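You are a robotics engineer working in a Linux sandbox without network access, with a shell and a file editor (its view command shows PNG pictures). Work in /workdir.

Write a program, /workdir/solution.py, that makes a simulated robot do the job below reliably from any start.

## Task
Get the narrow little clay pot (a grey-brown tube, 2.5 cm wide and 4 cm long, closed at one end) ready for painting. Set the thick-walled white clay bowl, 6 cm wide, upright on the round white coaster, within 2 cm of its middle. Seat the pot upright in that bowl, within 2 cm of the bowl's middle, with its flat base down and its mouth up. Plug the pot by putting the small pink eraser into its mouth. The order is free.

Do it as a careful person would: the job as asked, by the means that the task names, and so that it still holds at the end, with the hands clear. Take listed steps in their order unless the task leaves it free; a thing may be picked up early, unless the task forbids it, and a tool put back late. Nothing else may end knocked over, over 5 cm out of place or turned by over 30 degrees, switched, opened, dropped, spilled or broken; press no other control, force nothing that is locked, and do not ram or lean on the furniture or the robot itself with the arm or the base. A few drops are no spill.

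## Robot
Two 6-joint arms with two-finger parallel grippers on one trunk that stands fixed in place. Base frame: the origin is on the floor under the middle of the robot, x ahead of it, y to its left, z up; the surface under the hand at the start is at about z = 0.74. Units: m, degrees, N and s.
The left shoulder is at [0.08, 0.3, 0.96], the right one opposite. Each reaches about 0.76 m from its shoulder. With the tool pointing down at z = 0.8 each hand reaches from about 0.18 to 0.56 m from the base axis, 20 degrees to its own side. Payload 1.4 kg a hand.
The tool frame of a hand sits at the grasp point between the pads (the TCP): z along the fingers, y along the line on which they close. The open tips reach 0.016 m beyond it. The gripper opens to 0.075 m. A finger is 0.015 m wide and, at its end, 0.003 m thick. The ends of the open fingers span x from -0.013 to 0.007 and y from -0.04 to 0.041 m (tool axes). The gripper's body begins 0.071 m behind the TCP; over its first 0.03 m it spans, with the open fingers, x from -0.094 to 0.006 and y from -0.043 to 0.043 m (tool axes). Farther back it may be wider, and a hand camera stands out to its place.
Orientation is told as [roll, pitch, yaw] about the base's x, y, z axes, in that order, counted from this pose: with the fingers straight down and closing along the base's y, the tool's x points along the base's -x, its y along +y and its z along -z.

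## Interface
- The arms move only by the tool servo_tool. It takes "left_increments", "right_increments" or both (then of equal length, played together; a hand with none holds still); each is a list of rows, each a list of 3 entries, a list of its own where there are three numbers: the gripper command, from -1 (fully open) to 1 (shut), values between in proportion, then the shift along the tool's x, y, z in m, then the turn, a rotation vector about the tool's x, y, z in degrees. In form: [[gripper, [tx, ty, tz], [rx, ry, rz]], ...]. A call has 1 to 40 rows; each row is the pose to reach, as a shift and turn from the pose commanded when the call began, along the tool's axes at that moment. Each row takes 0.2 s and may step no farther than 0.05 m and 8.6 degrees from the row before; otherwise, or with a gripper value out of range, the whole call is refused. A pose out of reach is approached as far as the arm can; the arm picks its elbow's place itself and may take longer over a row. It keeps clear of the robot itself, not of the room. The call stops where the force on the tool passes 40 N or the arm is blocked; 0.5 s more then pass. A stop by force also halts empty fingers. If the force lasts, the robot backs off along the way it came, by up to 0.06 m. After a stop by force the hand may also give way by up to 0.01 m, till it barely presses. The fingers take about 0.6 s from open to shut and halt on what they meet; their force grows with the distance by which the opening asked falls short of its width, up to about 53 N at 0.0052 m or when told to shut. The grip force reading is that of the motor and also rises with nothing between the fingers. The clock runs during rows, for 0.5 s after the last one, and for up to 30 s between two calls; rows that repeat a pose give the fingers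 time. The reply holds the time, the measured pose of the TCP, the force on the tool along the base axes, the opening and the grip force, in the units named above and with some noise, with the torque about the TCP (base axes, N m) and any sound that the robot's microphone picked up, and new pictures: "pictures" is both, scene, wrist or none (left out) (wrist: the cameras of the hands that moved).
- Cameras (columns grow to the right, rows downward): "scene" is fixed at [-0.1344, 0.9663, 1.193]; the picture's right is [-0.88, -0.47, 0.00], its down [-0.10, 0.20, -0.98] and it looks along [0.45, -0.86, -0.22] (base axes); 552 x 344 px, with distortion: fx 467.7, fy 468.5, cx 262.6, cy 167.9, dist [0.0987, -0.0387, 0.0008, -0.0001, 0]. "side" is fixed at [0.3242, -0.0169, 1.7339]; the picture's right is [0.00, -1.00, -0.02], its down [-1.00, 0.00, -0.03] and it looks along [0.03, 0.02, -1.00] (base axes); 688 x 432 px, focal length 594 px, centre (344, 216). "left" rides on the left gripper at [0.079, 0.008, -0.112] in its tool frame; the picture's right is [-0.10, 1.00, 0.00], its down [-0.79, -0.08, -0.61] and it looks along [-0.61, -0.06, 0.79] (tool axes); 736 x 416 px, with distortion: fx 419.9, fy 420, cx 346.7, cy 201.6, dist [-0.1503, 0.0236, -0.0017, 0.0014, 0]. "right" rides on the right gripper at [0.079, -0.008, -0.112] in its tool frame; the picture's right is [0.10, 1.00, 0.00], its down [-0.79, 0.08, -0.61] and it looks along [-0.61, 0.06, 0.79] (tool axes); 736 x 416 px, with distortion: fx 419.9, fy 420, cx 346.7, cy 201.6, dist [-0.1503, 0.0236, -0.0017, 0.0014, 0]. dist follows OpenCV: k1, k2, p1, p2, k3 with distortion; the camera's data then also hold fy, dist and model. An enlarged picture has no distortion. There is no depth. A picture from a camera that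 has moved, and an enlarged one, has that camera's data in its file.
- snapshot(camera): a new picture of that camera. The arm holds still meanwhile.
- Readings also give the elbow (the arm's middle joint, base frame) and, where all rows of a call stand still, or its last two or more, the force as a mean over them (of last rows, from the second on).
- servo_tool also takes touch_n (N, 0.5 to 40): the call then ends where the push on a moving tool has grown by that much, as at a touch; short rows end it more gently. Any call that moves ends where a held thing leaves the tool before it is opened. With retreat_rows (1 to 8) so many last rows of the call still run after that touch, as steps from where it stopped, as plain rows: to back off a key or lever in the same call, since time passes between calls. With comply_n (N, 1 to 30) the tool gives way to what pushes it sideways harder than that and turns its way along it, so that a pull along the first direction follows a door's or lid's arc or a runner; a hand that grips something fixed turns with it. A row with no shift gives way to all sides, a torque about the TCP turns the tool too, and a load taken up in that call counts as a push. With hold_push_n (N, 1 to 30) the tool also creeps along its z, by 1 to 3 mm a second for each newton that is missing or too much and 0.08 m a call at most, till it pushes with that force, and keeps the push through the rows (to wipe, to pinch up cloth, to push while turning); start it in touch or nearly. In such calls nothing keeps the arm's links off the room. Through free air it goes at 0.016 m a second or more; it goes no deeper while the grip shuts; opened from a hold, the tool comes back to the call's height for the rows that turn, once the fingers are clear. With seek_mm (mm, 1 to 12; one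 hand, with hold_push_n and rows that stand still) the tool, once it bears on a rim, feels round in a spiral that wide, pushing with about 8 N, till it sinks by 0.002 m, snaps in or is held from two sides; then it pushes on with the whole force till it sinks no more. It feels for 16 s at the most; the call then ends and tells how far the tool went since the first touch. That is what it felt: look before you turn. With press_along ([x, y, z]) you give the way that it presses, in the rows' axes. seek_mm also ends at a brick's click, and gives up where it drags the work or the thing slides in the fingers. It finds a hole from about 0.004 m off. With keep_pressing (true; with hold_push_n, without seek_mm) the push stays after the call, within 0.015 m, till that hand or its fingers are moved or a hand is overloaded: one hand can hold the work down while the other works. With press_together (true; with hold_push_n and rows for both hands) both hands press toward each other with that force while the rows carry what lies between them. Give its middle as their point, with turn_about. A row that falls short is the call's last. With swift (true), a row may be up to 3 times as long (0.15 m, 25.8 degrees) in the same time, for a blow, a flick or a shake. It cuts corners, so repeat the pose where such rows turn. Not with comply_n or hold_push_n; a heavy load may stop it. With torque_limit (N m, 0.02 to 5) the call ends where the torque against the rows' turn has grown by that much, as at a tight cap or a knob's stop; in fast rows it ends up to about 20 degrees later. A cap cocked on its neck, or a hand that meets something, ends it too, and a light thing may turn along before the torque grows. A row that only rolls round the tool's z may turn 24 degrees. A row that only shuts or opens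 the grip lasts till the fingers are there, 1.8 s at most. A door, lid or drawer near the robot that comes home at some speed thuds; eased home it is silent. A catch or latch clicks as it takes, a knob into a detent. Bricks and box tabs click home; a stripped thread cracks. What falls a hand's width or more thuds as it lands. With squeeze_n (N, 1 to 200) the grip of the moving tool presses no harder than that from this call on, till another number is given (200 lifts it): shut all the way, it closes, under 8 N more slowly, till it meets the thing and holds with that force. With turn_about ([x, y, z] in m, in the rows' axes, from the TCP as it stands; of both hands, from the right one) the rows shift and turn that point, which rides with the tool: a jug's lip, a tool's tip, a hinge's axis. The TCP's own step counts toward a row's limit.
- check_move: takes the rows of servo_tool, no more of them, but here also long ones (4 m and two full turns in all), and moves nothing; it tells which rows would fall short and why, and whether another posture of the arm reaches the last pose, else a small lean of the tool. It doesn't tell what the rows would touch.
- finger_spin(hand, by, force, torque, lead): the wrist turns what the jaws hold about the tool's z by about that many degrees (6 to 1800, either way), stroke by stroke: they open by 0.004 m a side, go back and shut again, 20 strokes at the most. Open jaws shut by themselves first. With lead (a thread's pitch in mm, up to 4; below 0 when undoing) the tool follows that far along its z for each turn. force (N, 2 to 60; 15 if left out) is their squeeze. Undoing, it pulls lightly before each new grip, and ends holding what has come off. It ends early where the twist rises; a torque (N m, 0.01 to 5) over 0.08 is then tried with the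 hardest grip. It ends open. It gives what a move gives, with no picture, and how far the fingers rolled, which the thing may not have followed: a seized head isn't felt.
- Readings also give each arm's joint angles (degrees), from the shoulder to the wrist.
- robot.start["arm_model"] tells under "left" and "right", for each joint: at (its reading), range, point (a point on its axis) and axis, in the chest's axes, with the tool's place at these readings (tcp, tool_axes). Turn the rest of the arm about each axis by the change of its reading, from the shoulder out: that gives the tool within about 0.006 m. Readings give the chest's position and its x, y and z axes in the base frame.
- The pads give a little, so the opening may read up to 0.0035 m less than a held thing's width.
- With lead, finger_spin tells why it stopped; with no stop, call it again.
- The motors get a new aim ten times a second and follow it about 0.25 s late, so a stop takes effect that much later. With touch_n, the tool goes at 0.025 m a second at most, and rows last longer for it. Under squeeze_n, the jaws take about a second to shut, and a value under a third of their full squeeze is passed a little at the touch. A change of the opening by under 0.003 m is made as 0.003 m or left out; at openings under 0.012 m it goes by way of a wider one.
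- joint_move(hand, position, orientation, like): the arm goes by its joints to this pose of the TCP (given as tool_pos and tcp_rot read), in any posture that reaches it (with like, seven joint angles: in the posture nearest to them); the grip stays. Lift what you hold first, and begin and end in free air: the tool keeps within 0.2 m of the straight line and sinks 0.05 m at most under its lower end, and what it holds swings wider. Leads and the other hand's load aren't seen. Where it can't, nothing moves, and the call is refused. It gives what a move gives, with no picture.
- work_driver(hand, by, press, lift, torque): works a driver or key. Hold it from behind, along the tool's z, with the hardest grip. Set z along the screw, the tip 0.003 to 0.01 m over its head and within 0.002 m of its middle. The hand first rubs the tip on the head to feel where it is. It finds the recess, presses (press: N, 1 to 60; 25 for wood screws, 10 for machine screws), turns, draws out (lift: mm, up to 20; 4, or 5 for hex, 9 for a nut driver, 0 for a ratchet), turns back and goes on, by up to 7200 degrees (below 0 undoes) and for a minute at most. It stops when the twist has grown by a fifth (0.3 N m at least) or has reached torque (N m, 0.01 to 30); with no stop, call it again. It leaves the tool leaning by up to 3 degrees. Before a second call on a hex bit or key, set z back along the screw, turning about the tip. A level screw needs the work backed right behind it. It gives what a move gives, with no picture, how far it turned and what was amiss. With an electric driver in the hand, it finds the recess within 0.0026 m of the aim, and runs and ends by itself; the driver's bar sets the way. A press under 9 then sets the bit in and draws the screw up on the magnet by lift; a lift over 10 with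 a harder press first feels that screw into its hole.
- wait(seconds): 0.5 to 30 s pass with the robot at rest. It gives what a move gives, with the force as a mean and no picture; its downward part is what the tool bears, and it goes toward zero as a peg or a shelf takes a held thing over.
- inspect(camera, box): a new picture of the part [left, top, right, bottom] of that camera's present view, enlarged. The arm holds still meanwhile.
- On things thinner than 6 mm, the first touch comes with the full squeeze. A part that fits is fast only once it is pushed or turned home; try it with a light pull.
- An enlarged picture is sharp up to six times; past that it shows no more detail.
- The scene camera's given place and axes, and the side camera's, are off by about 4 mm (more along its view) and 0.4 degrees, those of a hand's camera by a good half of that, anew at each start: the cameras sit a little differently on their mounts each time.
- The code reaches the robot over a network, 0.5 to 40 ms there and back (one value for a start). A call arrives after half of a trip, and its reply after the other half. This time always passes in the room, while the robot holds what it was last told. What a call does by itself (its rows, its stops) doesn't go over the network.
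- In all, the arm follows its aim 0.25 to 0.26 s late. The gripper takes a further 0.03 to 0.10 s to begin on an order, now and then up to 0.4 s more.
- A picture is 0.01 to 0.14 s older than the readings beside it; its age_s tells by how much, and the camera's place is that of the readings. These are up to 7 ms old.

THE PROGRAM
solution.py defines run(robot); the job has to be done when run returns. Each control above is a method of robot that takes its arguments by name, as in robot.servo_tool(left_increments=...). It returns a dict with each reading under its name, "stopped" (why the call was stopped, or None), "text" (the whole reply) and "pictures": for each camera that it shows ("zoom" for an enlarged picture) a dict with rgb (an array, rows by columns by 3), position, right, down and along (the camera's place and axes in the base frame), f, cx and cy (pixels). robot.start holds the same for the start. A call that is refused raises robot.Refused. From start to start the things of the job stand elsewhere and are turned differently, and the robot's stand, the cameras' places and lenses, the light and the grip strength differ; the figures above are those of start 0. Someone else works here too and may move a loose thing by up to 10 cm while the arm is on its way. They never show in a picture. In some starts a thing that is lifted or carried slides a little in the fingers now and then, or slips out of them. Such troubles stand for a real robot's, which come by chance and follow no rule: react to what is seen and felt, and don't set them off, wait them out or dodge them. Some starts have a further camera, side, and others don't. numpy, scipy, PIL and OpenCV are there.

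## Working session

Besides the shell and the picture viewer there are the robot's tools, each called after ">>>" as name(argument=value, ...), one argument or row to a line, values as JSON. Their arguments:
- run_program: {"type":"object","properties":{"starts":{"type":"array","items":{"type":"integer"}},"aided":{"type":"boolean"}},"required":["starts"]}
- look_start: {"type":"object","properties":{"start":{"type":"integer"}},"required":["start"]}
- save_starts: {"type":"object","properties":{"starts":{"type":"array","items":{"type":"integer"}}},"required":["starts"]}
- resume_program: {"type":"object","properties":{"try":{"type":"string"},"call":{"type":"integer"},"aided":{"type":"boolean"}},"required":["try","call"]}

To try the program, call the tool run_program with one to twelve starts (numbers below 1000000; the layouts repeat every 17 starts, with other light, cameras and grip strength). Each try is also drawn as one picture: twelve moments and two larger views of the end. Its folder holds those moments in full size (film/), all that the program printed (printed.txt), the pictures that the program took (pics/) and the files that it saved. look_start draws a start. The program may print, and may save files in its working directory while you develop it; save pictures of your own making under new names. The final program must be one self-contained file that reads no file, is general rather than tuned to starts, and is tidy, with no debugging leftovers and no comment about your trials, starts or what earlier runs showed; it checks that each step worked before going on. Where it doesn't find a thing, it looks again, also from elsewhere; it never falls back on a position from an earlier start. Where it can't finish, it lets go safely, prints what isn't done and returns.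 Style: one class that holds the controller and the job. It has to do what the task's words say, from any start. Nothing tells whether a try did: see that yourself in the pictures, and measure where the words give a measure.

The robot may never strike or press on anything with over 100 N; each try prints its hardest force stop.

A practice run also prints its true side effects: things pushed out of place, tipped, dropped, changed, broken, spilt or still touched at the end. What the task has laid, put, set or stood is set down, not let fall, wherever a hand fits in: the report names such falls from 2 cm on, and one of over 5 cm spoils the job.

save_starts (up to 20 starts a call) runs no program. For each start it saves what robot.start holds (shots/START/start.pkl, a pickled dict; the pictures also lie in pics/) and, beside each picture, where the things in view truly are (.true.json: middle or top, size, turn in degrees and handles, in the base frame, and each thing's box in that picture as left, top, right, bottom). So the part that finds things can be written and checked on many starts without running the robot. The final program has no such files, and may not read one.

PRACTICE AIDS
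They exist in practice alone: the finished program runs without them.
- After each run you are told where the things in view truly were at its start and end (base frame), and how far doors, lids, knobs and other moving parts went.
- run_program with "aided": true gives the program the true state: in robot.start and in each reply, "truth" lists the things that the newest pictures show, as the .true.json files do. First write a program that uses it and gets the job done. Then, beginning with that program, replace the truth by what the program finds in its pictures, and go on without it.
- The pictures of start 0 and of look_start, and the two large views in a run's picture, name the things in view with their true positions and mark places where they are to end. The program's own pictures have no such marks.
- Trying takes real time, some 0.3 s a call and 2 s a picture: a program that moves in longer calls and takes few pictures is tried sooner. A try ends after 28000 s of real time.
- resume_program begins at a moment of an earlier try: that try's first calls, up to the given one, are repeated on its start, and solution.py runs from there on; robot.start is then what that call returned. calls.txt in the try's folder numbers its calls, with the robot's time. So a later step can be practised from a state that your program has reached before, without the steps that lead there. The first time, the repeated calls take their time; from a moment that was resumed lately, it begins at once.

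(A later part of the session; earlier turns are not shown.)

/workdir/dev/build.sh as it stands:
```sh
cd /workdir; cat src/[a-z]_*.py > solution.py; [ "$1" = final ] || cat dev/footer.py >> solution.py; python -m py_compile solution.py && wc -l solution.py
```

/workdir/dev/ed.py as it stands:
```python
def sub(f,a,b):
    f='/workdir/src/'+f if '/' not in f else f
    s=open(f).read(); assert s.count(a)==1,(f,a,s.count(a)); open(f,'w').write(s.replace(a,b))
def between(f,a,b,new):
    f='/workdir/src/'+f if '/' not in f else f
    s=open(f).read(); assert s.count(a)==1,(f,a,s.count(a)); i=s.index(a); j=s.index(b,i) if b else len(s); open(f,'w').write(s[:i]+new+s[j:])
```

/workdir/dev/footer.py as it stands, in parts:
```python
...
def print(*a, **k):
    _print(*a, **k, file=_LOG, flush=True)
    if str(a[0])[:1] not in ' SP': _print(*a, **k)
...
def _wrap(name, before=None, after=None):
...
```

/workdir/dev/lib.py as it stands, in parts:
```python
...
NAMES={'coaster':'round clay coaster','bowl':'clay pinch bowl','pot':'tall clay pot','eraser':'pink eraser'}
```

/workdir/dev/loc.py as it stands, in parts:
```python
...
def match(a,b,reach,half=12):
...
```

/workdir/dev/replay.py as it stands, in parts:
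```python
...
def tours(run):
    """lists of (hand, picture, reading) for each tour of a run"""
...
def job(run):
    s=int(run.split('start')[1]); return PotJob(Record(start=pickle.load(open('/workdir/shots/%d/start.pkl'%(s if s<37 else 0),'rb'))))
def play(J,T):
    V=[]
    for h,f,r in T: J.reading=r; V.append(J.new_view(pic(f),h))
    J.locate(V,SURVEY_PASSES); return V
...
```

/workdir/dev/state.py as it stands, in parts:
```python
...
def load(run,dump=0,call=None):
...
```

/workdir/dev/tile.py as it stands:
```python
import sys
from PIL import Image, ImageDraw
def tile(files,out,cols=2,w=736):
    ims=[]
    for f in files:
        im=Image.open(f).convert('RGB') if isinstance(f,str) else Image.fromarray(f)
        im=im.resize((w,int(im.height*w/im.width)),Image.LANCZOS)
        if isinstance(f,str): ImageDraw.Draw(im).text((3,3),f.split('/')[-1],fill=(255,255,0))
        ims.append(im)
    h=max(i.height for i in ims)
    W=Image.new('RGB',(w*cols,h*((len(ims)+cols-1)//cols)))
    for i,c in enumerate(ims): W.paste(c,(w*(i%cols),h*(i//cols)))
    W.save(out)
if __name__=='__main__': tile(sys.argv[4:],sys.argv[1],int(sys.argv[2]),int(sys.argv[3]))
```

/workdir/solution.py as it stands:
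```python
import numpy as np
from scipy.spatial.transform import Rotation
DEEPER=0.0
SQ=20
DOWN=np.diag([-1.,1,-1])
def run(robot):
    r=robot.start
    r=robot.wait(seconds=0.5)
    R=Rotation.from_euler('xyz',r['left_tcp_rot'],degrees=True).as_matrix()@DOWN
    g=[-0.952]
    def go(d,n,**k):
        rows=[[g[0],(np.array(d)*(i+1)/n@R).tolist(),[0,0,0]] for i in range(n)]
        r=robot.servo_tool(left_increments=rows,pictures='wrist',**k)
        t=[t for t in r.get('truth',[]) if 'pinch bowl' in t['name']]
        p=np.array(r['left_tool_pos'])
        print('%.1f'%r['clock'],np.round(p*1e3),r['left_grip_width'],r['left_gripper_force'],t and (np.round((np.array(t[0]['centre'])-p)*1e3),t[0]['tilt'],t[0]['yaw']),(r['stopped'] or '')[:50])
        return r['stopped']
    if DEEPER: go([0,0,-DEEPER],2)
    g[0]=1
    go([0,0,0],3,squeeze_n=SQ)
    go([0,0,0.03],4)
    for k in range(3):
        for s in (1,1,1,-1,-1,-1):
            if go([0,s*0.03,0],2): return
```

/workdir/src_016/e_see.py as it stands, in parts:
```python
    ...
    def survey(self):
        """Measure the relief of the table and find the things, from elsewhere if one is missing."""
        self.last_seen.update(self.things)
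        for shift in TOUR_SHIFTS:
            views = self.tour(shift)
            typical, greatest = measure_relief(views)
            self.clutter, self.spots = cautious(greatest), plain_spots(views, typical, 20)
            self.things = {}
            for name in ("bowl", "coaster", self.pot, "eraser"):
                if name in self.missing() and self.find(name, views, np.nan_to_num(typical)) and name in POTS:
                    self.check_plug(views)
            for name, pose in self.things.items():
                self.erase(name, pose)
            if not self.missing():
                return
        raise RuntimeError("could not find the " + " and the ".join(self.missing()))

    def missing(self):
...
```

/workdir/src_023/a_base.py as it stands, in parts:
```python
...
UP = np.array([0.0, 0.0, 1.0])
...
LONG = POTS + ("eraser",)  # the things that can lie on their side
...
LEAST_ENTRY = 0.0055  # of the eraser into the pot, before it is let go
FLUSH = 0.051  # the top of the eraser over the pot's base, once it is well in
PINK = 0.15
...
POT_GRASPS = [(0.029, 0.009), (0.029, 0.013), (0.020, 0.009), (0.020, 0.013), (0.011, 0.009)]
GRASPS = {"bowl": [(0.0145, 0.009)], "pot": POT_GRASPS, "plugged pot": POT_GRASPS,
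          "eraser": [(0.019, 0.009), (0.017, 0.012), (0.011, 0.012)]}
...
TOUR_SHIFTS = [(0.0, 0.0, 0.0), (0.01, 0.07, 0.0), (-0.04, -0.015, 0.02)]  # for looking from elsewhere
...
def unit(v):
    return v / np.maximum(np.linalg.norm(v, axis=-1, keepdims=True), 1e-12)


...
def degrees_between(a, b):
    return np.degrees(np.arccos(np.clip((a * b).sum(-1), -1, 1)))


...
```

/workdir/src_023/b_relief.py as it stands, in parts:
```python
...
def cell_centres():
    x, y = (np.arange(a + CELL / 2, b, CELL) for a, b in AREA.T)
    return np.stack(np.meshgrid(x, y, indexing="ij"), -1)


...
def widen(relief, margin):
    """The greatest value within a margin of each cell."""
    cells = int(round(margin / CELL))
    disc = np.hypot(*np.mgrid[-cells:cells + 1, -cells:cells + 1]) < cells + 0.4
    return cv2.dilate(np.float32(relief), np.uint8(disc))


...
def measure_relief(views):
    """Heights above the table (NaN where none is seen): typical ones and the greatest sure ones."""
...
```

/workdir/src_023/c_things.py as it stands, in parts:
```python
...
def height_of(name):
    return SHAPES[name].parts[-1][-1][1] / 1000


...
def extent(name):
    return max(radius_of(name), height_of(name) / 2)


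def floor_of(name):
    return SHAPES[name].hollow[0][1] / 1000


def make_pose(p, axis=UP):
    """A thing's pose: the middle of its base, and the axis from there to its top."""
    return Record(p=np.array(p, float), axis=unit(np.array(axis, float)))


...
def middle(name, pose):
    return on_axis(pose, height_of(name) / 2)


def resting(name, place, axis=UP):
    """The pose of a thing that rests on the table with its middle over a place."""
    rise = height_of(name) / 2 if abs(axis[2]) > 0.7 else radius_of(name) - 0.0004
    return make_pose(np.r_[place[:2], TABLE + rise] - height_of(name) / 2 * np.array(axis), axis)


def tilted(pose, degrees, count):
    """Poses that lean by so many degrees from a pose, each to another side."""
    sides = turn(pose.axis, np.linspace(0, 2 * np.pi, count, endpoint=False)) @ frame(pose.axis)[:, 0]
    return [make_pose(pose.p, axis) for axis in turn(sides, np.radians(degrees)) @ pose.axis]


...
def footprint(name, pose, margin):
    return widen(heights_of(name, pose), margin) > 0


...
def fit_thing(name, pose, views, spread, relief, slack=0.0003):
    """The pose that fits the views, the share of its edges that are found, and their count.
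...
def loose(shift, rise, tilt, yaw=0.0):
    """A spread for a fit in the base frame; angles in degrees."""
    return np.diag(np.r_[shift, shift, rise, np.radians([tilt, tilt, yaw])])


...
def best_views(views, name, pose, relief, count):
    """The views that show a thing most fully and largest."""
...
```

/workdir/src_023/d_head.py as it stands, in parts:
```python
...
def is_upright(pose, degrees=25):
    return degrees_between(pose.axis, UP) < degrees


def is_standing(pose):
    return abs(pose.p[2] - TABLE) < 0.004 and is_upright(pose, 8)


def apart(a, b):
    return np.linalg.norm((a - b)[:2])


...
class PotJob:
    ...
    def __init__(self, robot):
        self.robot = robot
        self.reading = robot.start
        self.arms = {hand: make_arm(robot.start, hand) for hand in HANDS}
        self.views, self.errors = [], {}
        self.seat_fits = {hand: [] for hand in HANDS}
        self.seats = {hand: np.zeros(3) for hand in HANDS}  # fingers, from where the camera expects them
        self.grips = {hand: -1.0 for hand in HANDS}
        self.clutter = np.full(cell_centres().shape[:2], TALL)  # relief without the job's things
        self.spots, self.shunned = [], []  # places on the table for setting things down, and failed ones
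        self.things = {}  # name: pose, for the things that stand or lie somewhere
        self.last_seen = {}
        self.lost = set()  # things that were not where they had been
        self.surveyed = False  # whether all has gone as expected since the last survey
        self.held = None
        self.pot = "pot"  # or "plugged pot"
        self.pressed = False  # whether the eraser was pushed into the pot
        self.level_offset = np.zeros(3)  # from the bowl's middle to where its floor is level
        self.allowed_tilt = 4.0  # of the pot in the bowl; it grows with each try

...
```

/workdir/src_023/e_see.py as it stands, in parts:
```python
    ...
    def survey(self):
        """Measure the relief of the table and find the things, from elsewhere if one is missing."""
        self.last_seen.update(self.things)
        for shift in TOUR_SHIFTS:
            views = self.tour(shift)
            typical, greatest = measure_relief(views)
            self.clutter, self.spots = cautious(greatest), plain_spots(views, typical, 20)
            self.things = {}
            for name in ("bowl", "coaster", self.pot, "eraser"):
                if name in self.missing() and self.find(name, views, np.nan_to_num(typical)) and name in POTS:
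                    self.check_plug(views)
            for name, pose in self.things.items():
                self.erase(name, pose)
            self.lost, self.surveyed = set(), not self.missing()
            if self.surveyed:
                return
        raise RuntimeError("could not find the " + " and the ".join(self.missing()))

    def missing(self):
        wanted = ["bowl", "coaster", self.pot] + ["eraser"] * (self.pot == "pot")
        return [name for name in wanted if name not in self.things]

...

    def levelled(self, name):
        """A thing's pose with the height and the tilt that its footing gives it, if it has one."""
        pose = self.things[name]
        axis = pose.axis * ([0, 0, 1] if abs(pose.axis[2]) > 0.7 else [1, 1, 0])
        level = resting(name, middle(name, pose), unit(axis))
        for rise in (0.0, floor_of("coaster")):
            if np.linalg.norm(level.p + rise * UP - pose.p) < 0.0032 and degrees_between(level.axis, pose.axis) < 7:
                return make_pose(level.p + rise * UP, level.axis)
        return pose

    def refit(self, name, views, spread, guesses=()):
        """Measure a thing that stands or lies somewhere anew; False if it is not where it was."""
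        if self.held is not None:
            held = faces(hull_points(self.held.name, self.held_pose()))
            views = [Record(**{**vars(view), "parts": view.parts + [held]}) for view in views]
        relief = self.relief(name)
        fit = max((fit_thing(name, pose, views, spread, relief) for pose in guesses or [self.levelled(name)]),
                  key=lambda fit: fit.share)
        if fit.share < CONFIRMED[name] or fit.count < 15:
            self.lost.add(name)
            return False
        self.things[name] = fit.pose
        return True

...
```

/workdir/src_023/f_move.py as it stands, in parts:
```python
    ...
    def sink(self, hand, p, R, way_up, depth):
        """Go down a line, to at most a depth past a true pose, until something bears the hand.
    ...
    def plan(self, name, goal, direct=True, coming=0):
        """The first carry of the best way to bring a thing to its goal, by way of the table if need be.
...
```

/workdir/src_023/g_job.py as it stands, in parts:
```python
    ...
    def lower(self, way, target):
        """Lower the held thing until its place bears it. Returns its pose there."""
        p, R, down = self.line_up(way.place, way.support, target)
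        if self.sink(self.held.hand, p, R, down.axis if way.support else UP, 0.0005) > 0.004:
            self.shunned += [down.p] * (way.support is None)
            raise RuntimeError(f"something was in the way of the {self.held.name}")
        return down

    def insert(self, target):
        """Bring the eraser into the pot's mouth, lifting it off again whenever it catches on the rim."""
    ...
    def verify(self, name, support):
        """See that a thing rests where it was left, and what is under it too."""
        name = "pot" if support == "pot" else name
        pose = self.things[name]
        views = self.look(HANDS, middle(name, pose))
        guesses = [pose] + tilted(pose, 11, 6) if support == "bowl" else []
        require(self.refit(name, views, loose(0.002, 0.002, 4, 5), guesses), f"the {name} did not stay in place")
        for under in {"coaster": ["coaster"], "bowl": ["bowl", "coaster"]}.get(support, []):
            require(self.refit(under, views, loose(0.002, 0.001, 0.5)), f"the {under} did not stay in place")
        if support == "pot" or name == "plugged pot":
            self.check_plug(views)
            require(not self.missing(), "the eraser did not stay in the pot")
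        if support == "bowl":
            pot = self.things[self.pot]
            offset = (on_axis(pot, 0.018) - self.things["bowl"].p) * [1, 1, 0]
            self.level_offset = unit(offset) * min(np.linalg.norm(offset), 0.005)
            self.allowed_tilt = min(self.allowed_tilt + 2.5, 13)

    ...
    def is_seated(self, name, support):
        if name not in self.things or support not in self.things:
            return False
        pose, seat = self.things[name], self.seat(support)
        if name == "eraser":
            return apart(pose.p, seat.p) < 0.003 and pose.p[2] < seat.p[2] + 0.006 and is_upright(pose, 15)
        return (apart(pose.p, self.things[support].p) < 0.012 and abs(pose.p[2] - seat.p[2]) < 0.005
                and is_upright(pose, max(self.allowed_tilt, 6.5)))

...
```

>>> resume_program(
  try="023_start18",
  call=138,
  aided=true,
)

```text
start 18: the program ran to its end; ended at 200 s after 6 calls; force stops 0; side effects: none; picture: runs/024_start18/film.png
truly, at the start (base frame, m): clay pinch bowl middle [0.482, 0.235, 0.751], turned 16.0 degrees; round clay coaster middle [0.495, 0.085, 0.744], turned -90.0 degrees; tall clay pot middle [0.458, 0.003, 0.753], turned -170.0 degrees; pink eraser middle [0.559, 0.281, 0.753], turned 64.0 degrees; sanding sponge middle [0.443, 0.373, 0.753]; round sponge middle [0.483, -0.351, 0.754]; front end flap middle [0.568, -0.241, 0.892], turned to 22.0 degrees (shut -90.0, open 22.0); paper towel middle [0.506, 0.246, 0.74], its own corners [[0.433, 0.325, 0.74], [0.441, 0.142, 0.74], [0.596, 0.154, 0.74], [0.56, 0.366, 0.74]], 100% lying open; clay stopper middle [0.461, 0.173, 0.748], turned -90.0 degrees; paper towel middle [0.512, 0.186, 0.741], its own corners [[0.429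, 0.32, 0.74], [0.452, 0.012, 0.74], [0.631, 0.093, 0.74], [0.592, 0.331, 0.741]], 100% lying open; small clay dish middle [0.51, 0.147, 0.747], turned -90.0 degrees; terracotta clay pack middle [0.46, -0.1, 0.755], turned -90.0 degrees; emery cloth middle [0.541, 0.45, 0.743], its own corners [[0.491, 0.476, 0.755], [0.447, 0.404, 0.744], [0.658, 0.437, 0.745], [0.624, 0.484, 0.74]], 100% lying open; steel modelling tool middle [0.606, 0.231, 0.743], turned 91.0 degrees; yellow slip cup middle [0.535, -0.121, 0.756], turned -90.0 degrees; clay pack middle [0.628, -0.234, 0.774], turned -85.0 degrees
truly, at the end (base frame, m): clay pinch bowl middle [0.477, 0.295, 0.751], turned 19.0 degrees; round clay coaster middle [0.495, 0.085, 0.744], turned -90.0 degrees; tall clay pot middle [0.576, 0.211, 0.761], turned 108.0 degrees; pink eraser middle [0.576, 0.21, 0.772], turned 38.0 degrees; paper towel middle [0.506, 0.246, 0.74], its own corners [[0.433, 0.325, 0.74], [0.441, 0.142, 0.74], [0.596, 0.154, 0.74], [0.56, 0.366, 0.74]], 100% lying open; sanding sponge middle [0.443, 0.373, 0.753]; clay stopper middle [0.461, 0.173, 0.748], turned -90.0 degrees; paper towel middle [0.512, 0.186, 0.741], its own corners [[0.427, 0.32, 0.741], [0.452, 0.012, 0.742], [0.631, 0.093, 0.74], [0.592, 0.331, 0.741]], 100% lying open; steel modelling tool middle [0.606, 0.231, 0.743], turned 91.0 degrees; small clay dish middle [0.51, 0.147, 0.747], turned -90.0 degrees; emery cloth middle [0.541, 0.45, 0.743], its own corners [[0.491, 0.476, 0.755], [0.447, 0.404, 0.744], [0.658, 0.437, 0.745], [0.624, 0.484, 0.74]], 100% lying open; toothpick middle [0.565, 0.143, 0.742], turned -168.0 degrees; ball stylus middle [0.671, 0.342, 0.745], turned -61.0 degrees; sandpaper middle [0.678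, 0.269, 0.745], its own corners [[0.627, 0.325, 0.748], [0.64, 0.172, 0.74], [0.757, 0.228, 0.742], [0.703, 0.366, 0.755]], 100% lying open; clay coil middle [0.558, 0.091, 0.745], turned -132.0 degrees; steel pottery rib middle [0.575, 0.061, 0.741], turned -90.0 degrees
truly, parts that move: front end flap turns from -90 (shut) to 22 (open) degrees: 22 at the start, 22 to 22 on the way, 22 at the end; far side flap turns from -90 (shut) to 26 (open) degrees: 26 at the start, 26 to 26 on the way, 26 at the end; near side flap turns from -90 (shut) to 78 (open) degrees: 78 at the start, 78 to 78 on the way, 78 at the end
194.8 [479. 237. 765.] 0.0574 16.3 (array([  3.,  -1., -14.]), 0, 16.0) 
196.1 [474. 237. 786.] 0.0574 16.3 (array([  3.,  -0., -14.]), 1, 16.0) 
197.1 [478. 267. 789.] 0.0574 15.5 (array([  3.,  -1., -14.]), 1, 16.0) 
198.0 [479. 297. 789.] 0.0583 0.0 (array([  3.,  -2., -25.]), 21, 16.0) 
199.7 [477. 300. 789.] 0.0308 0.1 (array([  0.,  -6., -38.]), 0, 19.0) stopped in row 1 (left hand): the held thing left
```

```bash
cd /workdir && grep SEAT runs/023*/log.txt | cut -c1-200; grep -n -B22 -A3 "Trouble" runs/023_start22/log.txt | cut -c1-190; cat dev/replay.py dev/lib.py
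```

```text
runs/023_start17/log.txt: SEAT used [0. 0. 0.] base [-0.8 -1.3 10.8] lean [0.5 1.2] true tilt 1 bowl yaw -99.0
runs/023_start18/log.txt: SEAT used [0. 0. 0.] base [-0.5 -0.5 10.8] lean [ 1.3 -2.3] true tilt 2 bowl yaw 43.0
runs/023_start19/log.txt: SEAT used [0. 0. 0.] base [-0.1 -1.6 10.5] lean [-7.6 -7.9] true tilt 11 bowl yaw -50.0
runs/023_start19/log.txt: SEAT used [-2.4 -4.1  0. ] base [-0.6  0.6 10.6] lean [-3.8 -7.8] true tilt 11 bowl yaw -50.0
runs/023_start20/log.txt: SEAT used [0. 0. 0.] base [  17.3 -152.1   12. ] lean [-28.1  49.9] true tilt 89 bowl yaw -179.0
runs/023_start20/log.txt: SEAT used [0. 0. 0.] base [ 0.4 -1.2  9.2] lean [4.1 8.6] true tilt 10 bowl yaw 141.0
runs/023_start20/log.txt: SEAT used [1.7 1.5 0. ] base [ 0.2 -0.9  9.5] lean [3.6 9.2] true tilt 10 bowl yaw 142.0
runs/023_start20/log.txt: SEAT used [1.3 1.9 0. ] base [-0.4  0.3 10.1] lean [3.5 1.1] true tilt 4 bowl yaw 141.0
runs/023_start21/log.txt: SEAT used [0. 0. 0.] base [-0.8  0.1 10.7] lean [ -2.4 -10.7] true tilt 12 bowl yaw -21.0
runs/023_start21/log.txt: SEAT used [-1.6 -3.2  0. ] base [-1.3 -0.6 11.1] lean [3.1 0.3] true tilt 3 bowl yaw -20.0
runs/023_start22/log.txt: SEAT used [0. 0. 0.] base [-0.7 -0.6 10.5] lean [0.7 1. ] true tilt 2 bowl yaw -91.0
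runs/023_start23/log.txt: SEAT used [0. 0. 0.] base [-1.   0.3 10.5] lean [5.8 3.8] true tilt 7 bowl yaw 128.0
runs/023_start23/log.txt: SEAT used [0.8 1.5 0. ] base [-0.2  0.6 10.6] lean [4.4 1.8] true tilt 5 bowl yaw 128.0
runs/023_start24/log.txt: SEAT used [0. 0. 0.] base [-0.3 -0.7 10.4] lean [1.5 2.2] true tilt 2 bowl yaw 164.0
runs/023_start25/log.txt: SEAT used [0. 0. 0.] base [138.2 -99.4  12.3] lean [-1.4 57.3] true tilt 89 bowl yaw -74.0
runs/023_start25/log.txt: SEAT used [0. 0. 0.] base [ 0.8 -1.4 10.3] lean [-10.   -6.2] true tilt 12 bowl yaw -55.0
runs/023_start25/log.txt: SEAT used [-2.3 -3.3  0. ] base [-0.1 -0.9 11.2] lean [-4.2  5.8] true tilt 6 bowl yaw -56.0
135- PICKED
136-   look l [-0.1  0.1 -0.1] 0.1 {'bowl': ([0.552, 0.199, 0.768], 0)}
137-    fit#37 bowl share 0.89 n 60 moved [-0.1 -0.  -1. ] turned 1.1 tilt 1.5 base [565.5 189.5  15.8]
138-  dest coaster [591.1 -76.  746.6] score 0.94 z [0.58, -0.48, -0.66] free 7.8
139-  glide l to [563.2 183.8  89.4] by [ 0.  0. 50.] miss [-5.8  2.  -5.4] 0.2 F [ 0.  -0.3 -2. ] w 56.2  
140-  glide l to [584.9 -71.   89.4] by [  27.5 -256.9    5.4] miss [-3.   2.9 -4.7] 1.1 F [ 1.4 -0.4  0.4] w 54.7  
141-  glide l to [584.9 -71.   52.7] by [  3.   -2.9 -31.9] miss [-3.   2.6 -3.9] 1.2 F [-0.3  1.7  1.6] w 54.7  
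142-  outlook (array([ 534.9, -258.2,  884.6]), array([ 0.2,  0.5, -0.8]))
143-  glide r to [ 534.9 -258.2  144.6] by [203.8  81.3 -94.2] miss [-0.9 -2.5 -0.5] 0.7 F [-5.5 -0.3 -1. ] w 74.9  
144-   look l [0.4 0.2 0.1] 0.1 r [0.1 0.3 0. ] 0.1 {'bowl': ([0.578, -0.06, 0.774], 6)}
145-    fit#38 bowl share 0.54 n 137 moved [-0.3  1.  -0.9] turned 0.6 tilt 1.4 base [587.7 -71.8  24.4]
146-    fit#40 coaster share 0.62 n 143 moved [-0.6 -0.7  0.2] turned 0.2 tilt 0.2 base [590.5 -76.7   0.2]
147-  glide l to [585.4 -73.6  36. ] by [  3.1  -5.5 -12.6] miss [-0.2  1.5  0.4] 0.1 F [-8.5  6.2  1.8] w 54.7  
148-  settle l by [  3.1  -5.5 -12.6] miss [-0.2  1.5  0.4] 0.1 calls 1
149-   look l [0.2 0.3 0.1] 0.1 r [0.1 0.1 0. ] 0.0 {'bowl': ([0.581, -0.063, 0.762], 5), 'coaster': ([0.581, -0.068, 0.744], 0)}
150-    fit#42 bowl share 0.64 n 135 moved [0.3 0.3 2.7] turned 0.4 tilt 0.3 base [590.8 -74.7  14.9]
151-    fit#44 coaster share 0.61 n 118 moved [ 0.3 -0.6  0.2] turned 0.2 tilt 0.2 base [590.8 -77.3   0.2]
152-  settle l by [-0.  -2.7 -3.3] miss [-1.2  0.2  1.1] 0.2 calls 1
153-   look l [ 0.1  0.1 -0. ] 0.1 r [-0.  -0.   0.1] 0.0 {'bowl': ([0.58, -0.065, 0.759], 5)}
154-    fit#46 bowl share 0.63 n 134 moved [ 0.6 -0.1 -0.4] turned 0.4 tilt 0.8 base [590.4 -77.2  12.3]
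155-    fit#48 coaster share 0.60 n 117 moved [-0.  -0.2  0.2] turned 0.3 tilt 0.3 base [590.7 -77.5   0.2]
156-  sink 5.2 [0.1 0.3 5.6] [ 1.3 -0.6  5.1] [ 2.  -0.4  5.2]
157:Trouble: something was in the way of the bowl
158-  glide l to [586.7 -74.9  63.9] by [ 0.  0. 30.] miss [-1.5  1.2 -6. ] 0.4 F [ 1.8 -1.  -2.6] w 54.7  
159-  glide r to [ 330. -340.  240.] by [-205.4  -80.1   95.3] miss [1.8 1.6 1.7] 0.5 F [3.3 0.5 0.8] w 74.9  
160-   look l [-0.1 -0.   0.1] 0.0 {'bowl': ([0.58, -0.066, 0.783], 5), 'coaster': ([0.581, -0.069, 0.744], 0), 'eraser': ([0.553, 0.003, 0.771], 0)}
import sys,json; sys.path.insert(0,'/workdir/dev')
from lib import *
def tours(run):
    """lists of (hand, picture, reading) for each tour of a run"""
    C=pickle.load(open(f'runs/{run}/cmd.pkl','rb')); P=[f for f in sorted(glob.glob(f'runs/{run}/pics/*.png'),key=lambda f:int(os.path.basename(f).split('_')[0])) if '/000_' not in f]
    S=[];reading=None;last=None
    for n,a,r in C:
        if 'left_tool_pos' in r: reading=r; last=n
        if n in('snapshot','inspect'): S.append((n,a['camera'],reading,last))
    assert len(S)==len(P),(len(S),len(P))
    T=[(h,f,r) for (n,h,r,last),f in zip(S,P) if n=='snapshot' and last=='servo_tool']
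    return [T[k:k+18] for k in range(0,len(T),18)]
def pic(f):
    d=json.load(open(f[:-4]+'.json')); d['rgb']=cv2.imread(f)[...,::-1].copy(); return d
def job(run):
    s=int(run.split('start')[1]); return PotJob(Record(start=pickle.load(open('/workdir/shots/%d/start.pkl'%(s if s<37 else 0),'rb'))))
def play(J,T):
    V=[]
    for h,f,r in T: J.reading=r; V.append(J.new_view(pic(f),h))
    J.locate(V,SURVEY_PASSES); return V
if __name__=='__main__':
    for run in sys.argv[1:]:
        for T in tours(run)[:3 if '12' in run[3:] else 1]:
            J=job(run); V=play(J,T); J.tour=lambda s:V; TOUR_SHIFTS[1:]=[]; t0=time.time()
            try: J.survey()
            except RuntimeError as e: print(e)
            print(run,{k:(np.int32(middle(k,v)*1e3).tolist(),int(degrees_between(v.axis,UP))) for k,v in J.things.items()},len(J.spots),'%.0f s'%(time.time()-t0),flush=True)
import sys,pickle,time,glob,os
os.chdir('/workdir'); sys.path.insert(0,'/workdir/dev')
exec(compile(''.join(open(f).read() for f in sorted(glob.glob('src/[a-z]_*.py'))),'/workdir/dev/all.py','exec'))
open('dev/all.py','w').write(''.join(open(f).read() for f in sorted(glob.glob('src/[a-z]_*.py'))))
from tile import tile
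np.set_printoptions(precision=2,suppress=True,linewidth=200)
def show(G):
    im=cv2.applyColorMap(np.clip(np.nan_to_num(G)/.05*200+30,0,255).astype(np.uint8),cv2.COLORMAP_TURBO); im[np.isnan(G)]=0
    return np.ascontiguousarray(im[::-1,::-1,::-1])
NAMES={'coaster':'round clay coaster','bowl':'clay pinch bowl','pot':'tall clay pot','eraser':'pink eraser'}
```

```bash
cd /workdir && cat > dev/btilt.py <<'E'
import sys; sys.path.insert(0,'/workdir/dev')
from replay import *
def views_of(run,k):
    f=f'/tmp/tour_{run}_{k}.pkl'
    if os.path.exists(f): return pickle.load(open(f,'rb'))
    T=tours(run)[k]; J=job(run); V=play(J,T); ty,gr=measure_relief(V); pickle.dump((V,ty,gr),open(f,'wb')); return V,ty,gr
if __name__=='__main__':
  for run,ks in [('023_start18',range(6))]+[('023_start%d'%s,[0]) for s in (17,19,20,21,22)]:
    for k in ks:
        V,ty,gr=views_of(run,k); H=np.nan_to_num(ty)
        S=pickle.load(open(f'runs/{run}/state{k}.pkl','rb')); b=S['things']['bowl']
        relief=np.where(footprint('bowl',b,0.008),0,H)
        seeing=best_views(V,'bowl',b,relief,6)
        f0=fit_thing('bowl',b,seeing,loose(.003,.001,1.5,10),relief,.0006)
        out=[]
        for g in [b]+[make_pose(middle('bowl',b)-0.01*t.axis,t.axis) for t in tilted(b,18,6)]:
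            f=fit_thing('bowl',g,seeing,loose(.003,.002,6,10),relief,.0006); out.append(f)
        out.sort(key=lambda f:-f.share)
        print(run,k,'level %.2f'%f0.share,np.round(middle('bowl',f0.pose)*1e3),*['| %.2f %s z%.0f'%(f.share,np.round(np.degrees(f.pose.axis[:2])),middle('bowl',f.pose)[2]*1e3) for f in out[:4]],flush=True)
E
python dev/btilt.py
```

```text
023_start18 0 level 0.61 [482. 244. 750.] | 0.66 [-8.  9.] z749 | 0.65 [-3.  4.] z750 | 0.65 [-4. 11.] z750 | 0.62 [-8.  1.] z750
023_start18 1 level 0.53 [473. 171. 756.] | 0.71 [-21.  10.] z755 | 0.66 [-21.   2.] z756 | 0.65 [-14.  14.] z755 | 0.63 [-12.   5.] z756
023_start18 2 level 0.50 [467. 167. 756.] | 0.64 [-20.   7.] z755 | 0.61 [-20.   0.] z756 | 0.59 [-13.   3.] z756 | 0.58 [-14.  13.] z754
023_start18 3 level 0.53 [463. 132. 756.] | 0.61 [-22.  -9.] z755 | 0.59 [-22.   0.] z756 | 0.55 [-13. -12.] z755 | 0.54 [-10.  -3.] z756
023_start18 4 level 0.54 [461. 128. 756.] | 0.65 [-22.  -8.] z755 | 0.63 [-22.   1.] z756 | 0.58 [-11.  -3.] z756 | 0.58 [-12. -10.] z755
023_start18 5 level 0.66 [501.  74. 756.] | 0.69 [-4.  1.] z756 | 0.67 [-8.  2.] z756 | 0.65 [-4.  5.] z756 | 0.65 [-1.  4.] z756
023_start17 0 level 0.60 [473. 107. 750.] | 0.60 [9. 3.] z749 | 0.60 [ 3. -1.] z750 | 0.59 [ 1. -7.] z750 | 0.58 [-3. -6.] z750
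023_start19 0 level 0.56 [517. 120. 750.] | 0.60 [12.  3.] z749 | 0.59 [10. -1.] z749 | 0.57 [ 3. -1.] z750 | 0.56 [ 1. -7.] z750
023_start20 0 level 0.68 [483. 133. 750.] | 0.68 [-0. -3.] z750 | 0.67 [ 4. -5.] z750 | 0.66 [-4.  0.] z750 | 0.66 [-1. -9.] z750
023_start21 0 level 0.62 [416.  50. 749.] | 0.65 [-4.  1.] z749 | 0.64 [-8.  2.] z749 | 0.64 [-9. -1.] z749 | 0.62 [-4. -3.] z749
023_start22 0 level 0.62 [566. 123. 750.] | 0.65 [-4.  0.] z750 | 0.64 [-7.  3.] z750 | 0.62 [-8. -2.] z750 | 0.62 [-4.  5.] z750
```

```bash
cd /workdir && cat > dev/seats.py <<'E'
import re,glob,numpy as np
for f in sorted(glob.glob('runs/0*/log.txt')):
    for l in open(f):
        m=re.match(r' SEAT used \[(.*?)\] base \[(.*?)\] lean \[(.*?)\] true tilt (\S+) bowl yaw (\S+)',l)
        if not m or m[4]=='None': continue
        u,b,le=[np.array(x.split(),float) for x in m.groups()[:3]]
        if np.abs(b[:2]).max()>15: continue
        a=np.radians(float(m[5])-65); Q=np.array([[np.cos(a),np.sin(a)],[-np.sin(a),np.cos(a)]])
        print(f[5:16].ljust(12),'used',np.round(Q@u[:2],1),'\tbase',np.round(Q@b[:2],1),b[2],'\tlean',np.round(Q@le,1),'\test %.0f true'%np.hypot(*le),m[4])
E
python dev/seats.py
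```

```text
020_start0/  used [0. 0.] 	base [-0.3 -0.8] 9.8 	lean [10.1  1.6] 	est 10 true 10
020_start0/  used [ 2.8 -0.3] 	base [ 1.1 -0.3] 11.4 	lean [-1.3 -0.4] 	est 1 true 1
020_start11  used [0. 0.] 	base [-1.4 -0.8] 10.1 	lean [10.5  2.8] 	est 11 true 11
020_start11  used [1.8 0.1] 	base [0.5 0.2] 11.4 	lean [-0.5 -2.2] 	est 2 true 2
020_start2/  used [0. 0.] 	base [ 0.2 -0.6] 10.6 	lean [ 7.8 -1.1] 	est 8 true 10
020_start2/  used [ 2.6 -0.9] 	base [0.9 0.1] 10.2 	lean [-0.3 -0.4] 	est 1 true 1
020_start5/  used [0. 0.] 	base [-0.5 -0.6] 10.0 	lean [10.2  0.6] 	est 10 true 11
020_start5/  used [ 2.7 -0.4] 	base [ 0.  -0.8] 10.6 	lean [ 1.5 -0.3] 	est 2 true 1
020_start6/  used [0. 0.] 	base [-0.4 -1.2] 10.2 	lean [8.9 2.5] 	est 9 true 10
020_start6/  used [ 2.5 -0.4] 	base [-0.2  0.4] 10.9 	lean [ 1.9 -1.3] 	est 2 true 3
022_start12  used [0. 0.] 	base [-1.3 -0.8] 9.3 	lean [10.9 -3.7] 	est 12 true 13
022_start12  used [ 2.2 -2. ] 	base [-1.1 -2.2] 9.7 	lean [9.2 3. ] 	est 10 true 10
022_start12  used [ 1.8 -1.2] 	base [-0.8 -1.3] 8.8 	lean [7.6 3.2] 	est 8 true 9
022_start13  used [0. 0.] 	base [ 1.6 -1.3] 10.5 	lean [-1.3  1.5] 	est 2 true 2
022_start14  used [0. 0.] 	base [ 0.7 -0.5] 11.2 	lean [0.6 0.6] 	est 1 true 1
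022_start15  used [0. 0.] 	base [-0.2 -0.3] 9.9 	lean [ 9.6 -0.2] 	est 10 true 10
022_start15  used [ 2.8 -0.4] 	base [-1.4  0.6] 10.4 	lean [10.4 -5.2] 	est 12 true 11
022_start15  used [ 1.9 -1.1] 	base [ 1.  -1.2] 11.0 	lean [-2.1 -0.4] 	est 2 true 2
022_start16  used [0. 0.] 	base [-1. -1.] 9.9 	lean [10.5  1.9] 	est 11 true 10
022_start16  used [ 2.3 -0.5] 	base [ 1.8 -0.7] 11.0 	lean [-1.9  0. ] 	est 2 true 1
022_start3/  used [0. 0.] 	base [-0.8 -0.8] 9.5 	lean [ 9.3 -0.2] 	est 9 true 10
022_start3/  used [ 2.2 -0.8] 	base [ 0.3 -0.7] 10.2 	lean [ 0.9 -3.2] 	est 3 true 4
022_start4/  used [0. 0.] 	base [-1.1 -0.2] 10.7 	lean [11.4 -3.8] 	est 12 true 12
022_start4/  used [ 2.6 -1.3] 	base [ 1.1 -0.6] 11.6 	lean [-1.5  1.3] 	est 2 true 1
022_start8/  used [0. 0.] 	base [ 0.8 -1.1] 10.0 	lean [9.4 4.7] 	est 10 true 11
022_start8/  used [3.7 0.4] 	base [ 0.5 -0.4] 11.6 	lean [-1.2 -2.6] 	est 3 true 1
022_start9/  used [0. 0.] 	base [-0.8 -0.9] 9.6 	lean [ 9.3 -0.4] 	est 9 true 10
022_start9/  used [ 2.1 -1.1] 	base [ 0.2 -0.6] 10.0 	lean [3.1 0.3] 	est 3 true 3
023_start17  used [0. 0.] 	base [1.1 1. ] 10.8 	lean [-0.8 -1. ] 	est 1 true 1
023_start18  used [0. 0.] 	base [-0.3 -0.7] 10.8 	lean [ 2.1 -1.6] 	est 3 true 2
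023_start19  used [0. 0.] 	base [1.5 0.6] 10.5 	lean [10.4 -3.5] 	est 11 true 11
023_start19  used [ 4.7 -0.4] 	base [-0.3 -0.8] 10.6 	lean [ 8.7 -0.1] 	est 9 true 11
023_start20  used [0. 0.] 	base [-1.1 -0.7] 9.2 	lean [ 9.3 -1.9] 	est 10 true 10
023_start20  used [ 1.8 -1.3] 	base [-0.8 -0.4] 9.5 	lean [ 9.8 -1.4] 	est 10 true 10
023_start20  used [ 2.2 -0.8] 	base [0.2 0.5] 10.1 	lean [ 1.9 -3.1] 	est 4 true 4
023_start21  used [0. 0.] 	base [-0.2 -0.8] 10.7 	lean [10.5 -3.1] 	est 11 true 12
023_start21  used [ 3.  -1.9] 	base [ 0.5 -1.3] 11.1 	lean [-0.   3.1] 	est 3 true 3
023_start22  used [0. 0.] 	base [0.9 0.3] 10.5 	lean [-1.  -0.6] 	est 1 true 2
023_start23  used [0. 0.] 	base [-0.2  1. ] 10.5 	lean [ 6.  -3.4] 	est 7 true 7
023_start23  used [ 1.7 -0. ] 	base [0.4 0.5] 10.6 	lean [ 3.6 -3.1] 	est 5 true 5
023_start24  used [0. 0.] 	base [-0.6  0.4] 10.4 	lean [ 1.9 -1.8] 	est 3 true 2
023_start25  used [0. 0.] 	base [0.8 1.4] 10.3 	lean [10.4 -5.6] 	est 12 true 12
023_start25  used [ 4.  -0.3] 	base [0.8 0.4] 11.2 	lean [-2.8 -6.6] 	est 7 true 6
```

```bash
cd /workdir && cat > dev/moved.py <<'E'
import sys; sys.path.insert(0,'/workdir/dev')
from lib import *
import json
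for d in sorted(glob.glob('runs/0[12]*')):
    s=int(d.split('start')[1])
    if not os.path.exists(d+'/state0.pkl') or s>36: continue
    try: S=pickle.load(open(d+'/state0.pkl','rb'))
    except Exception as e: continue
    T={}
    for f in glob.glob(f'shots/{s}/pics/*.true.json'):
        j=json.load(open(f)); 
        for t in (j if isinstance(j,list) else j.get('things',j.get('truth',[]))): T[t['name']]=t
    e={k:(middle(k,v)-T[NAMES[k]]['centre'])[:2]*1e3 for k,v in S['things'].items() if k in NAMES and NAMES[k] in T}
    m=np.median(list(e.values()),axis=0)
    print(d[5:],np.round(m),{k:np.round(v-m).tolist() for k,v in e.items() if np.linalg.norm(v-m)>5})
E
python dev/moved.py
```

```text
013_start14 [-8.  4.] {}
014_start14 [-8.  4.] {}
015_start0 [ 6. -7.] {}
015_start1 [-1. 11.] {}
015_start2 [2. 7.] {}
015_start5 [12. -7.] {}
015_start6 [8. 1.] {}
015_start7 [ 0. -0.] {}
016_start1 [-1. 11.] {}
016_start7 [ 0. -0.] {}
019_start1 [-1. 11.] {}
019_start10 [-10.  -1.] {}
019_start3 [-8. -7.] {}
019_start7 [1. 0.] {}
020_start0 [ 5. -7.] {}
020_start11 [ 11. -10.] {}
020_start2 [1. 7.] {}
020_start3 [-7. -7.] {}
020_start5 [12. -7.] {}
020_start6 [7. 1.] {}
022_start12 [3. 4.] {}
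022_start13 [-0. -5.] {}
022_start14 [-8.  5.] {}
022_start15 [ 3. -2.] {}
022_start16 [7. 2.] {}
022_start3 [-8. -6.] {}
022_start4 [-1. -8.] {}
022_start8 [ -1. -11.] {}
022_start9 [-5. -5.] {}
023_start17 [ 5. -7.] {}
023_start18 [2. 9.] {}
023_start19 [1. 7.] {}
023_start20 [-7. -9.] {}
023_start21 [ 0. -8.] {}
023_start22 [12. -9.] {}
023_start23 [ 6. -1.] {}
023_start24 [1. 1.] {}
023_start25 [ -1. -11.] {}
```

```bash
cd /workdir && cat > /tmp/e1.py <<'E'
import sys; sys.path.insert(0,'/workdir/dev')
from ed import *
sub('a_base.py','"bowl": [(0.0145, 0.009)]','"bowl": [(0.013, 0.009)]')
sub('a_base.py','FLUSH = 0.051','LEVEL_OFFSET = 0.003  # from the middle of the bowl\'s uneven floor to where the pot bridges its dip\nFLUSH = 0.051')
sub('g_job.py','''        if self.sink(self.held.hand, p, R, down.axis if way.support else UP, 0.0005) > 0.004:
''','''        short = self.sink(self.held.hand, p, R, down.axis if way.support else UP, 0.0005)
        if short > (0.004 if self.held.name in LONG else 0.009):
''')
sub('g_job.py','''            self.level_offset = unit(offset) * min(np.linalg.norm(offset), 0.005)
            self.allowed_tilt = min(self.allowed_tilt + 2.5, 13)''','''            self.level_offset = LEVEL_OFFSET * unit(offset)
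            self.seatings += 1''')
sub('g_job.py','is_upright(pose, max(self.allowed_tilt, 6.5))','is_upright(pose, np.clip(5 + self.seatings, 6.5, 13))')
sub('d_head.py','self.allowed_tilt = 4.0  # of the pot in the bowl; it grows with each try','self.seatings = 0  # of the pot in the bowl; each allows it a little more tilt')
between('e_see.py','    def levelled(self, name):','    def refit(self','''    def footing(self, name, pose):
        """The level pose on the table or on the coaster that is close to a pose; None if there is none."""
        centre = middle(name, pose)
        level = resting(name, centre, unit(pose.axis * ([0, 0, 1] if abs(pose.axis[2]) > 0.7 else [1, 1, 0])))
        if name != "coaster" and "coaster" in self.things and apart(centre, self.things["coaster"].p) < 0.02:
            level.p[2] += floor_of("coaster")
        close = abs(middle(name, level)[2] - centre[2]) < 0.003
        return level if close and (name not in LONG or degrees_between(level.axis, pose.axis) < 7) else None

    def measure_perch(self, views):
        """A bowl that is higher than its footing lies on something, and will be tilted."""
        bowl = self.things["bowl"]
        if self.footing("bowl", bowl) is None:
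            guesses = [make_pose(middle("bowl", bowl) - pose.axis * height_of("bowl") / 2, pose.axis)
                       for pose in [bowl] + tilted(bowl, 18, 6)]
            self.refit("bowl", best_views(views, "bowl", bowl, self.relief("bowl"), 6),
                       loose(0.003, 0.002, 6, 10), guesses)

''')
sub('e_see.py','''        relief = self.relief(name)
        fit = max((fit_thing(name, pose, views, spread, relief) for pose in guesses or [self.levelled(name)]),
                  key=lambda fit: fit.share)''','''        relief, pose = self.relief(name), self.things[name]
        fit = max((fit_thing(name, guess, views, spread, relief)
                   for guess in guesses or [self.footing(name, pose) or pose]), key=lambda fit: fit.share)''')
sub('e_see.py','''            self.lost, self.surveyed = set(), not self.missing()
            if self.surveyed:
                return''','''            if not self.missing():
                self.measure_perch(views)
                self.lost, self.surveyed = set(), True
                return''')
E
python /tmp/e1.py; cat dev/ed.py; cat > dev/resurvey2.py <<'E'
import sys; sys.path.insert(0,'/workdir/dev')
from btilt import *
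for arg in sys.argv[1:]:
    run,k=arg.split(':'); k=int(k)
    V,ty,gr=views_of(run,k); J=job(run); J.tour=lambda s:V; TOUR_SHIFTS[1:]=[]; measure_relief=lambda v:(ty,gr)
    if k:
        S=pickle.load(open(f'runs/{run}/state{k-1}.pkl','rb')); S2=pickle.load(open(f'runs/{run}/state{k}.pkl','rb'))
        J.last_seen=S2['last_seen']; J.pot=S2['pot']
    import lib; lib.measure_relief=measure_relief
    t0=time.time()
    try: J.survey()
    except RuntimeError as e: print(e)
    print(run,k,{k:(np.int32(middle(k,v)*1e3).tolist(),np.round(np.degrees(v.axis[:2])).tolist()) for k,v in J.things.items()},J.lost,'%.0f s'%(time.time()-t0),flush=True)
E
python dev/resurvey2.py 023_start18:{0,1,2,3,4,5} 023_start19:0
```

```text
def sub(f,a,b):
    f='/workdir/src/'+f if '/' not in f else f
    s=open(f).read(); assert s.count(a)==1,(f,a,s.count(a)); open(f,'w').write(s.replace(a,b))
def between(f,a,b,new):
    f='/workdir/src/'+f if '/' not in f else f
    s=open(f).read(); assert s.count(a)==1,(f,a,s.count(a)); i=s.index(a); j=s.index(b,i) if b else len(s); open(f,'w').write(s[:i]+new+s[j:])
023_start18 0 {'bowl': ([481, 244, 749], [-0.0, 0.0]), 'coaster': ([497, 93, 743], [0.0, 0.0]), 'pot': ([461, 10, 752], [0.0, 57.0]), 'eraser': ([560, 290, 751], [-0.0, 0.0])} set() 8 s
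023_start18 1 {'bowl': ([473, 170, 755], [-21.0, 9.0]), 'coaster': ([497, 94, 743], [0.0, -0.0]), 'plugged pot': ([577, 220, 764], [-0.0, -0.0])} set() 7 s
023_start18 2 {'bowl': ([466, 166, 755], [-20.0, 7.0]), 'coaster': ([497, 85, 743], [0.0, 0.0]), 'plugged pot': ([577, 220, 764], [0.0, -1.0])} set() 8 s
023_start18 3 {'bowl': ([463, 132, 755], [-23.0, -9.0]), 'coaster': ([500, 73, 743], [-0.0, 0.0]), 'plugged pot': ([577, 220, 764], [1.0, -1.0])} set() 7 s
023_start18 4 {'bowl': ([461, 128, 755], [-23.0, -8.0]), 'coaster': ([501, 73, 743], [-0.0, 1.0]), 'plugged pot': ([578, 220, 764], [1.0, -1.0])} set() 8 s
023_start18 5 {'bowl': ([501, 74, 756], [-1.0, 0.0]), 'coaster': ([502, 73, 743], [-1.0, 0.0]), 'plugged pot': ([577, 220, 764], [1.0, -0.0])} set() 6 s
023_start19 0 {'bowl': ([517, 119, 749], [1.0, -0.0]), 'coaster': ([545, -7, 743], [-0.0, -0.0]), 'pot': ([509, -91, 752], [1.0, 57.0]), 'eraser': ([585, 147, 751], [-0.0, -0.0])} set() 8 s
```

```bash
cd /workdir && for f in runs/02[023]*/log.txt; do grep -B3 -E "^ PUT" $f | grep -E "fit#[0-9]+ bowl" | sed -E 's/.*share ([0-9.]+).*tilt ([0-9.]+) base(.*)/\1 \2 \3/' | tr '\n' ';'; done; echo; cat > dev/fault.py <<'E'


# ======== development: pretend that a thing was moved, by shifting the belief of where it is
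import os as _os
_F = Record(done=False, rng=np.random.default_rng(1), mode=None)
_MODES = [('coaster', 'far'), ('pot', 'far'), ('stack', 'far'), ('first', 'far'), ('coaster', 'near'), ('pot', 'near'), ('stack', 'near'), ('first', 'near')]
def _shift(J, names):
    _F.done = True; here = middle(names[0], J.things[names[0]])[:2]
    if _F.mode[1] == 'near':
        a = _F.rng.uniform(0, 7); d = _F.rng.uniform(.01, .025) * np.array([np.cos(a), np.sin(a)])
    else:
        busy = widen(J.relief(*names), extent(names[-1]) + .005) > .008; C = cell_centres(); r = np.linalg.norm(C - here, axis=2)
        ok = np.argwhere(~busy & (r > .05) & (r < .1) & (C[..., 0] > here[0] - .02)); d = C[tuple(ok[_F.rng.integers(len(ok))])] - here
    for n in names: J.things[n] = make_pose(J.things[n].p + np.r_[d, 0], J.things[n].axis)
    print('FAULT', names, d * 1e3)
def _f1(J, r, s, plan):
    if _F.done or plan.stop is not None: return
    if (plan.name, _F.mode[0]) == ('bowl', 'coaster'): _shift(J, ['coaster'])
    if (plan.name, _F.mode[0]) == ('eraser', 'pot'): _shift(J, ['pot'])
    if (plan.name, _F.mode[0]) == ('plugged pot', 'stack'): _shift(J, ['bowl', 'coaster'])
_wrap('pick', None, _f1)
def _f2(J):
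    if _F.mode is None:
        k = int(abs(J.robot.start['left_tool_pos'][0]) * 1e4 + abs(J.robot.start['right_tool_pos'][1]) * 1e4)
        _F.mode = _MODES[_WHICH.get(tuple(np.round(J.robot.start['left_tool_pos'], 4)), k) % 8]; _F.rng = np.random.default_rng(k); print('FAULT mode', _F.mode)
    if not _F.done and _F.mode[0] == 'first': _shift(J, [J.pot if not is_standing(J.things[J.pot]) else 'eraser'])
_wrap('next_carry', _f2, None)
E
python - <<'E'
import pickle,numpy as np
W={tuple(float(x) for x in np.round(pickle.load(open(f'/workdir/shots/{s}/start.pkl','rb'))['left_tool_pos'],4)):i for i,s in enumerate([26,27,28,29,30,32,33,34])}
open('/workdir/dev/fault.py','a').write('_WHICH = %r\n'%W); print(len(W))
E
sh dev/build.sh && cat dev/fault.py >> solution.py && python -m py_compile solution.py
```

```text
0.74 2.5  [499.1 -21.4   6.7];0.77 1.3  [553.  -16.3   6.3];0.76 2.2  [546.3  -9.    6.7];0.70 2.2  [549.1  31.8   0. ];0.71 0.8  [591.  -74.3   6.3];0.80 0.9  [524.9  -9.4   6.6];0.69 3.4  [443.6  65.9   6.4];0.74 2.4  [492.7 -18.9   6.5];0.73 2.0  [554.9  53.9   6.5];0.72 2.3  [ 509.5 -138.7    6.5];0.72 3.1  [541.9 -24.    6.8];0.75 1.5  [499.5 -80.2   6.8];0.75 1.1  [ 442.9 -123.     6.1];0.68 3.0  [460.6  -3.5   6.8];0.75 1.7  [ 549.4 -110.5    6.4];0.76 2.4  [499.7 -22.1   6.7];0.69 2.6  [502.7  73.1   6.4];0.77 2.3  [545.9  -8.1   6.7];0.75 1.1  [499.8 -83.3   6.8];0.74 1.0  [ 444.6 -122.2    6.3];0.75 2.4  [563.3 190.4  -0.3];0.76 2.8  [592.7 -77.6   6.5];0.78 0.6  [523.8  -9.2   6.3];0.74 2.2  [ 429.6 -160.1    6.8];0.73 2.5  [457.9   0.1   6.4];
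8
2028 solution.py
```

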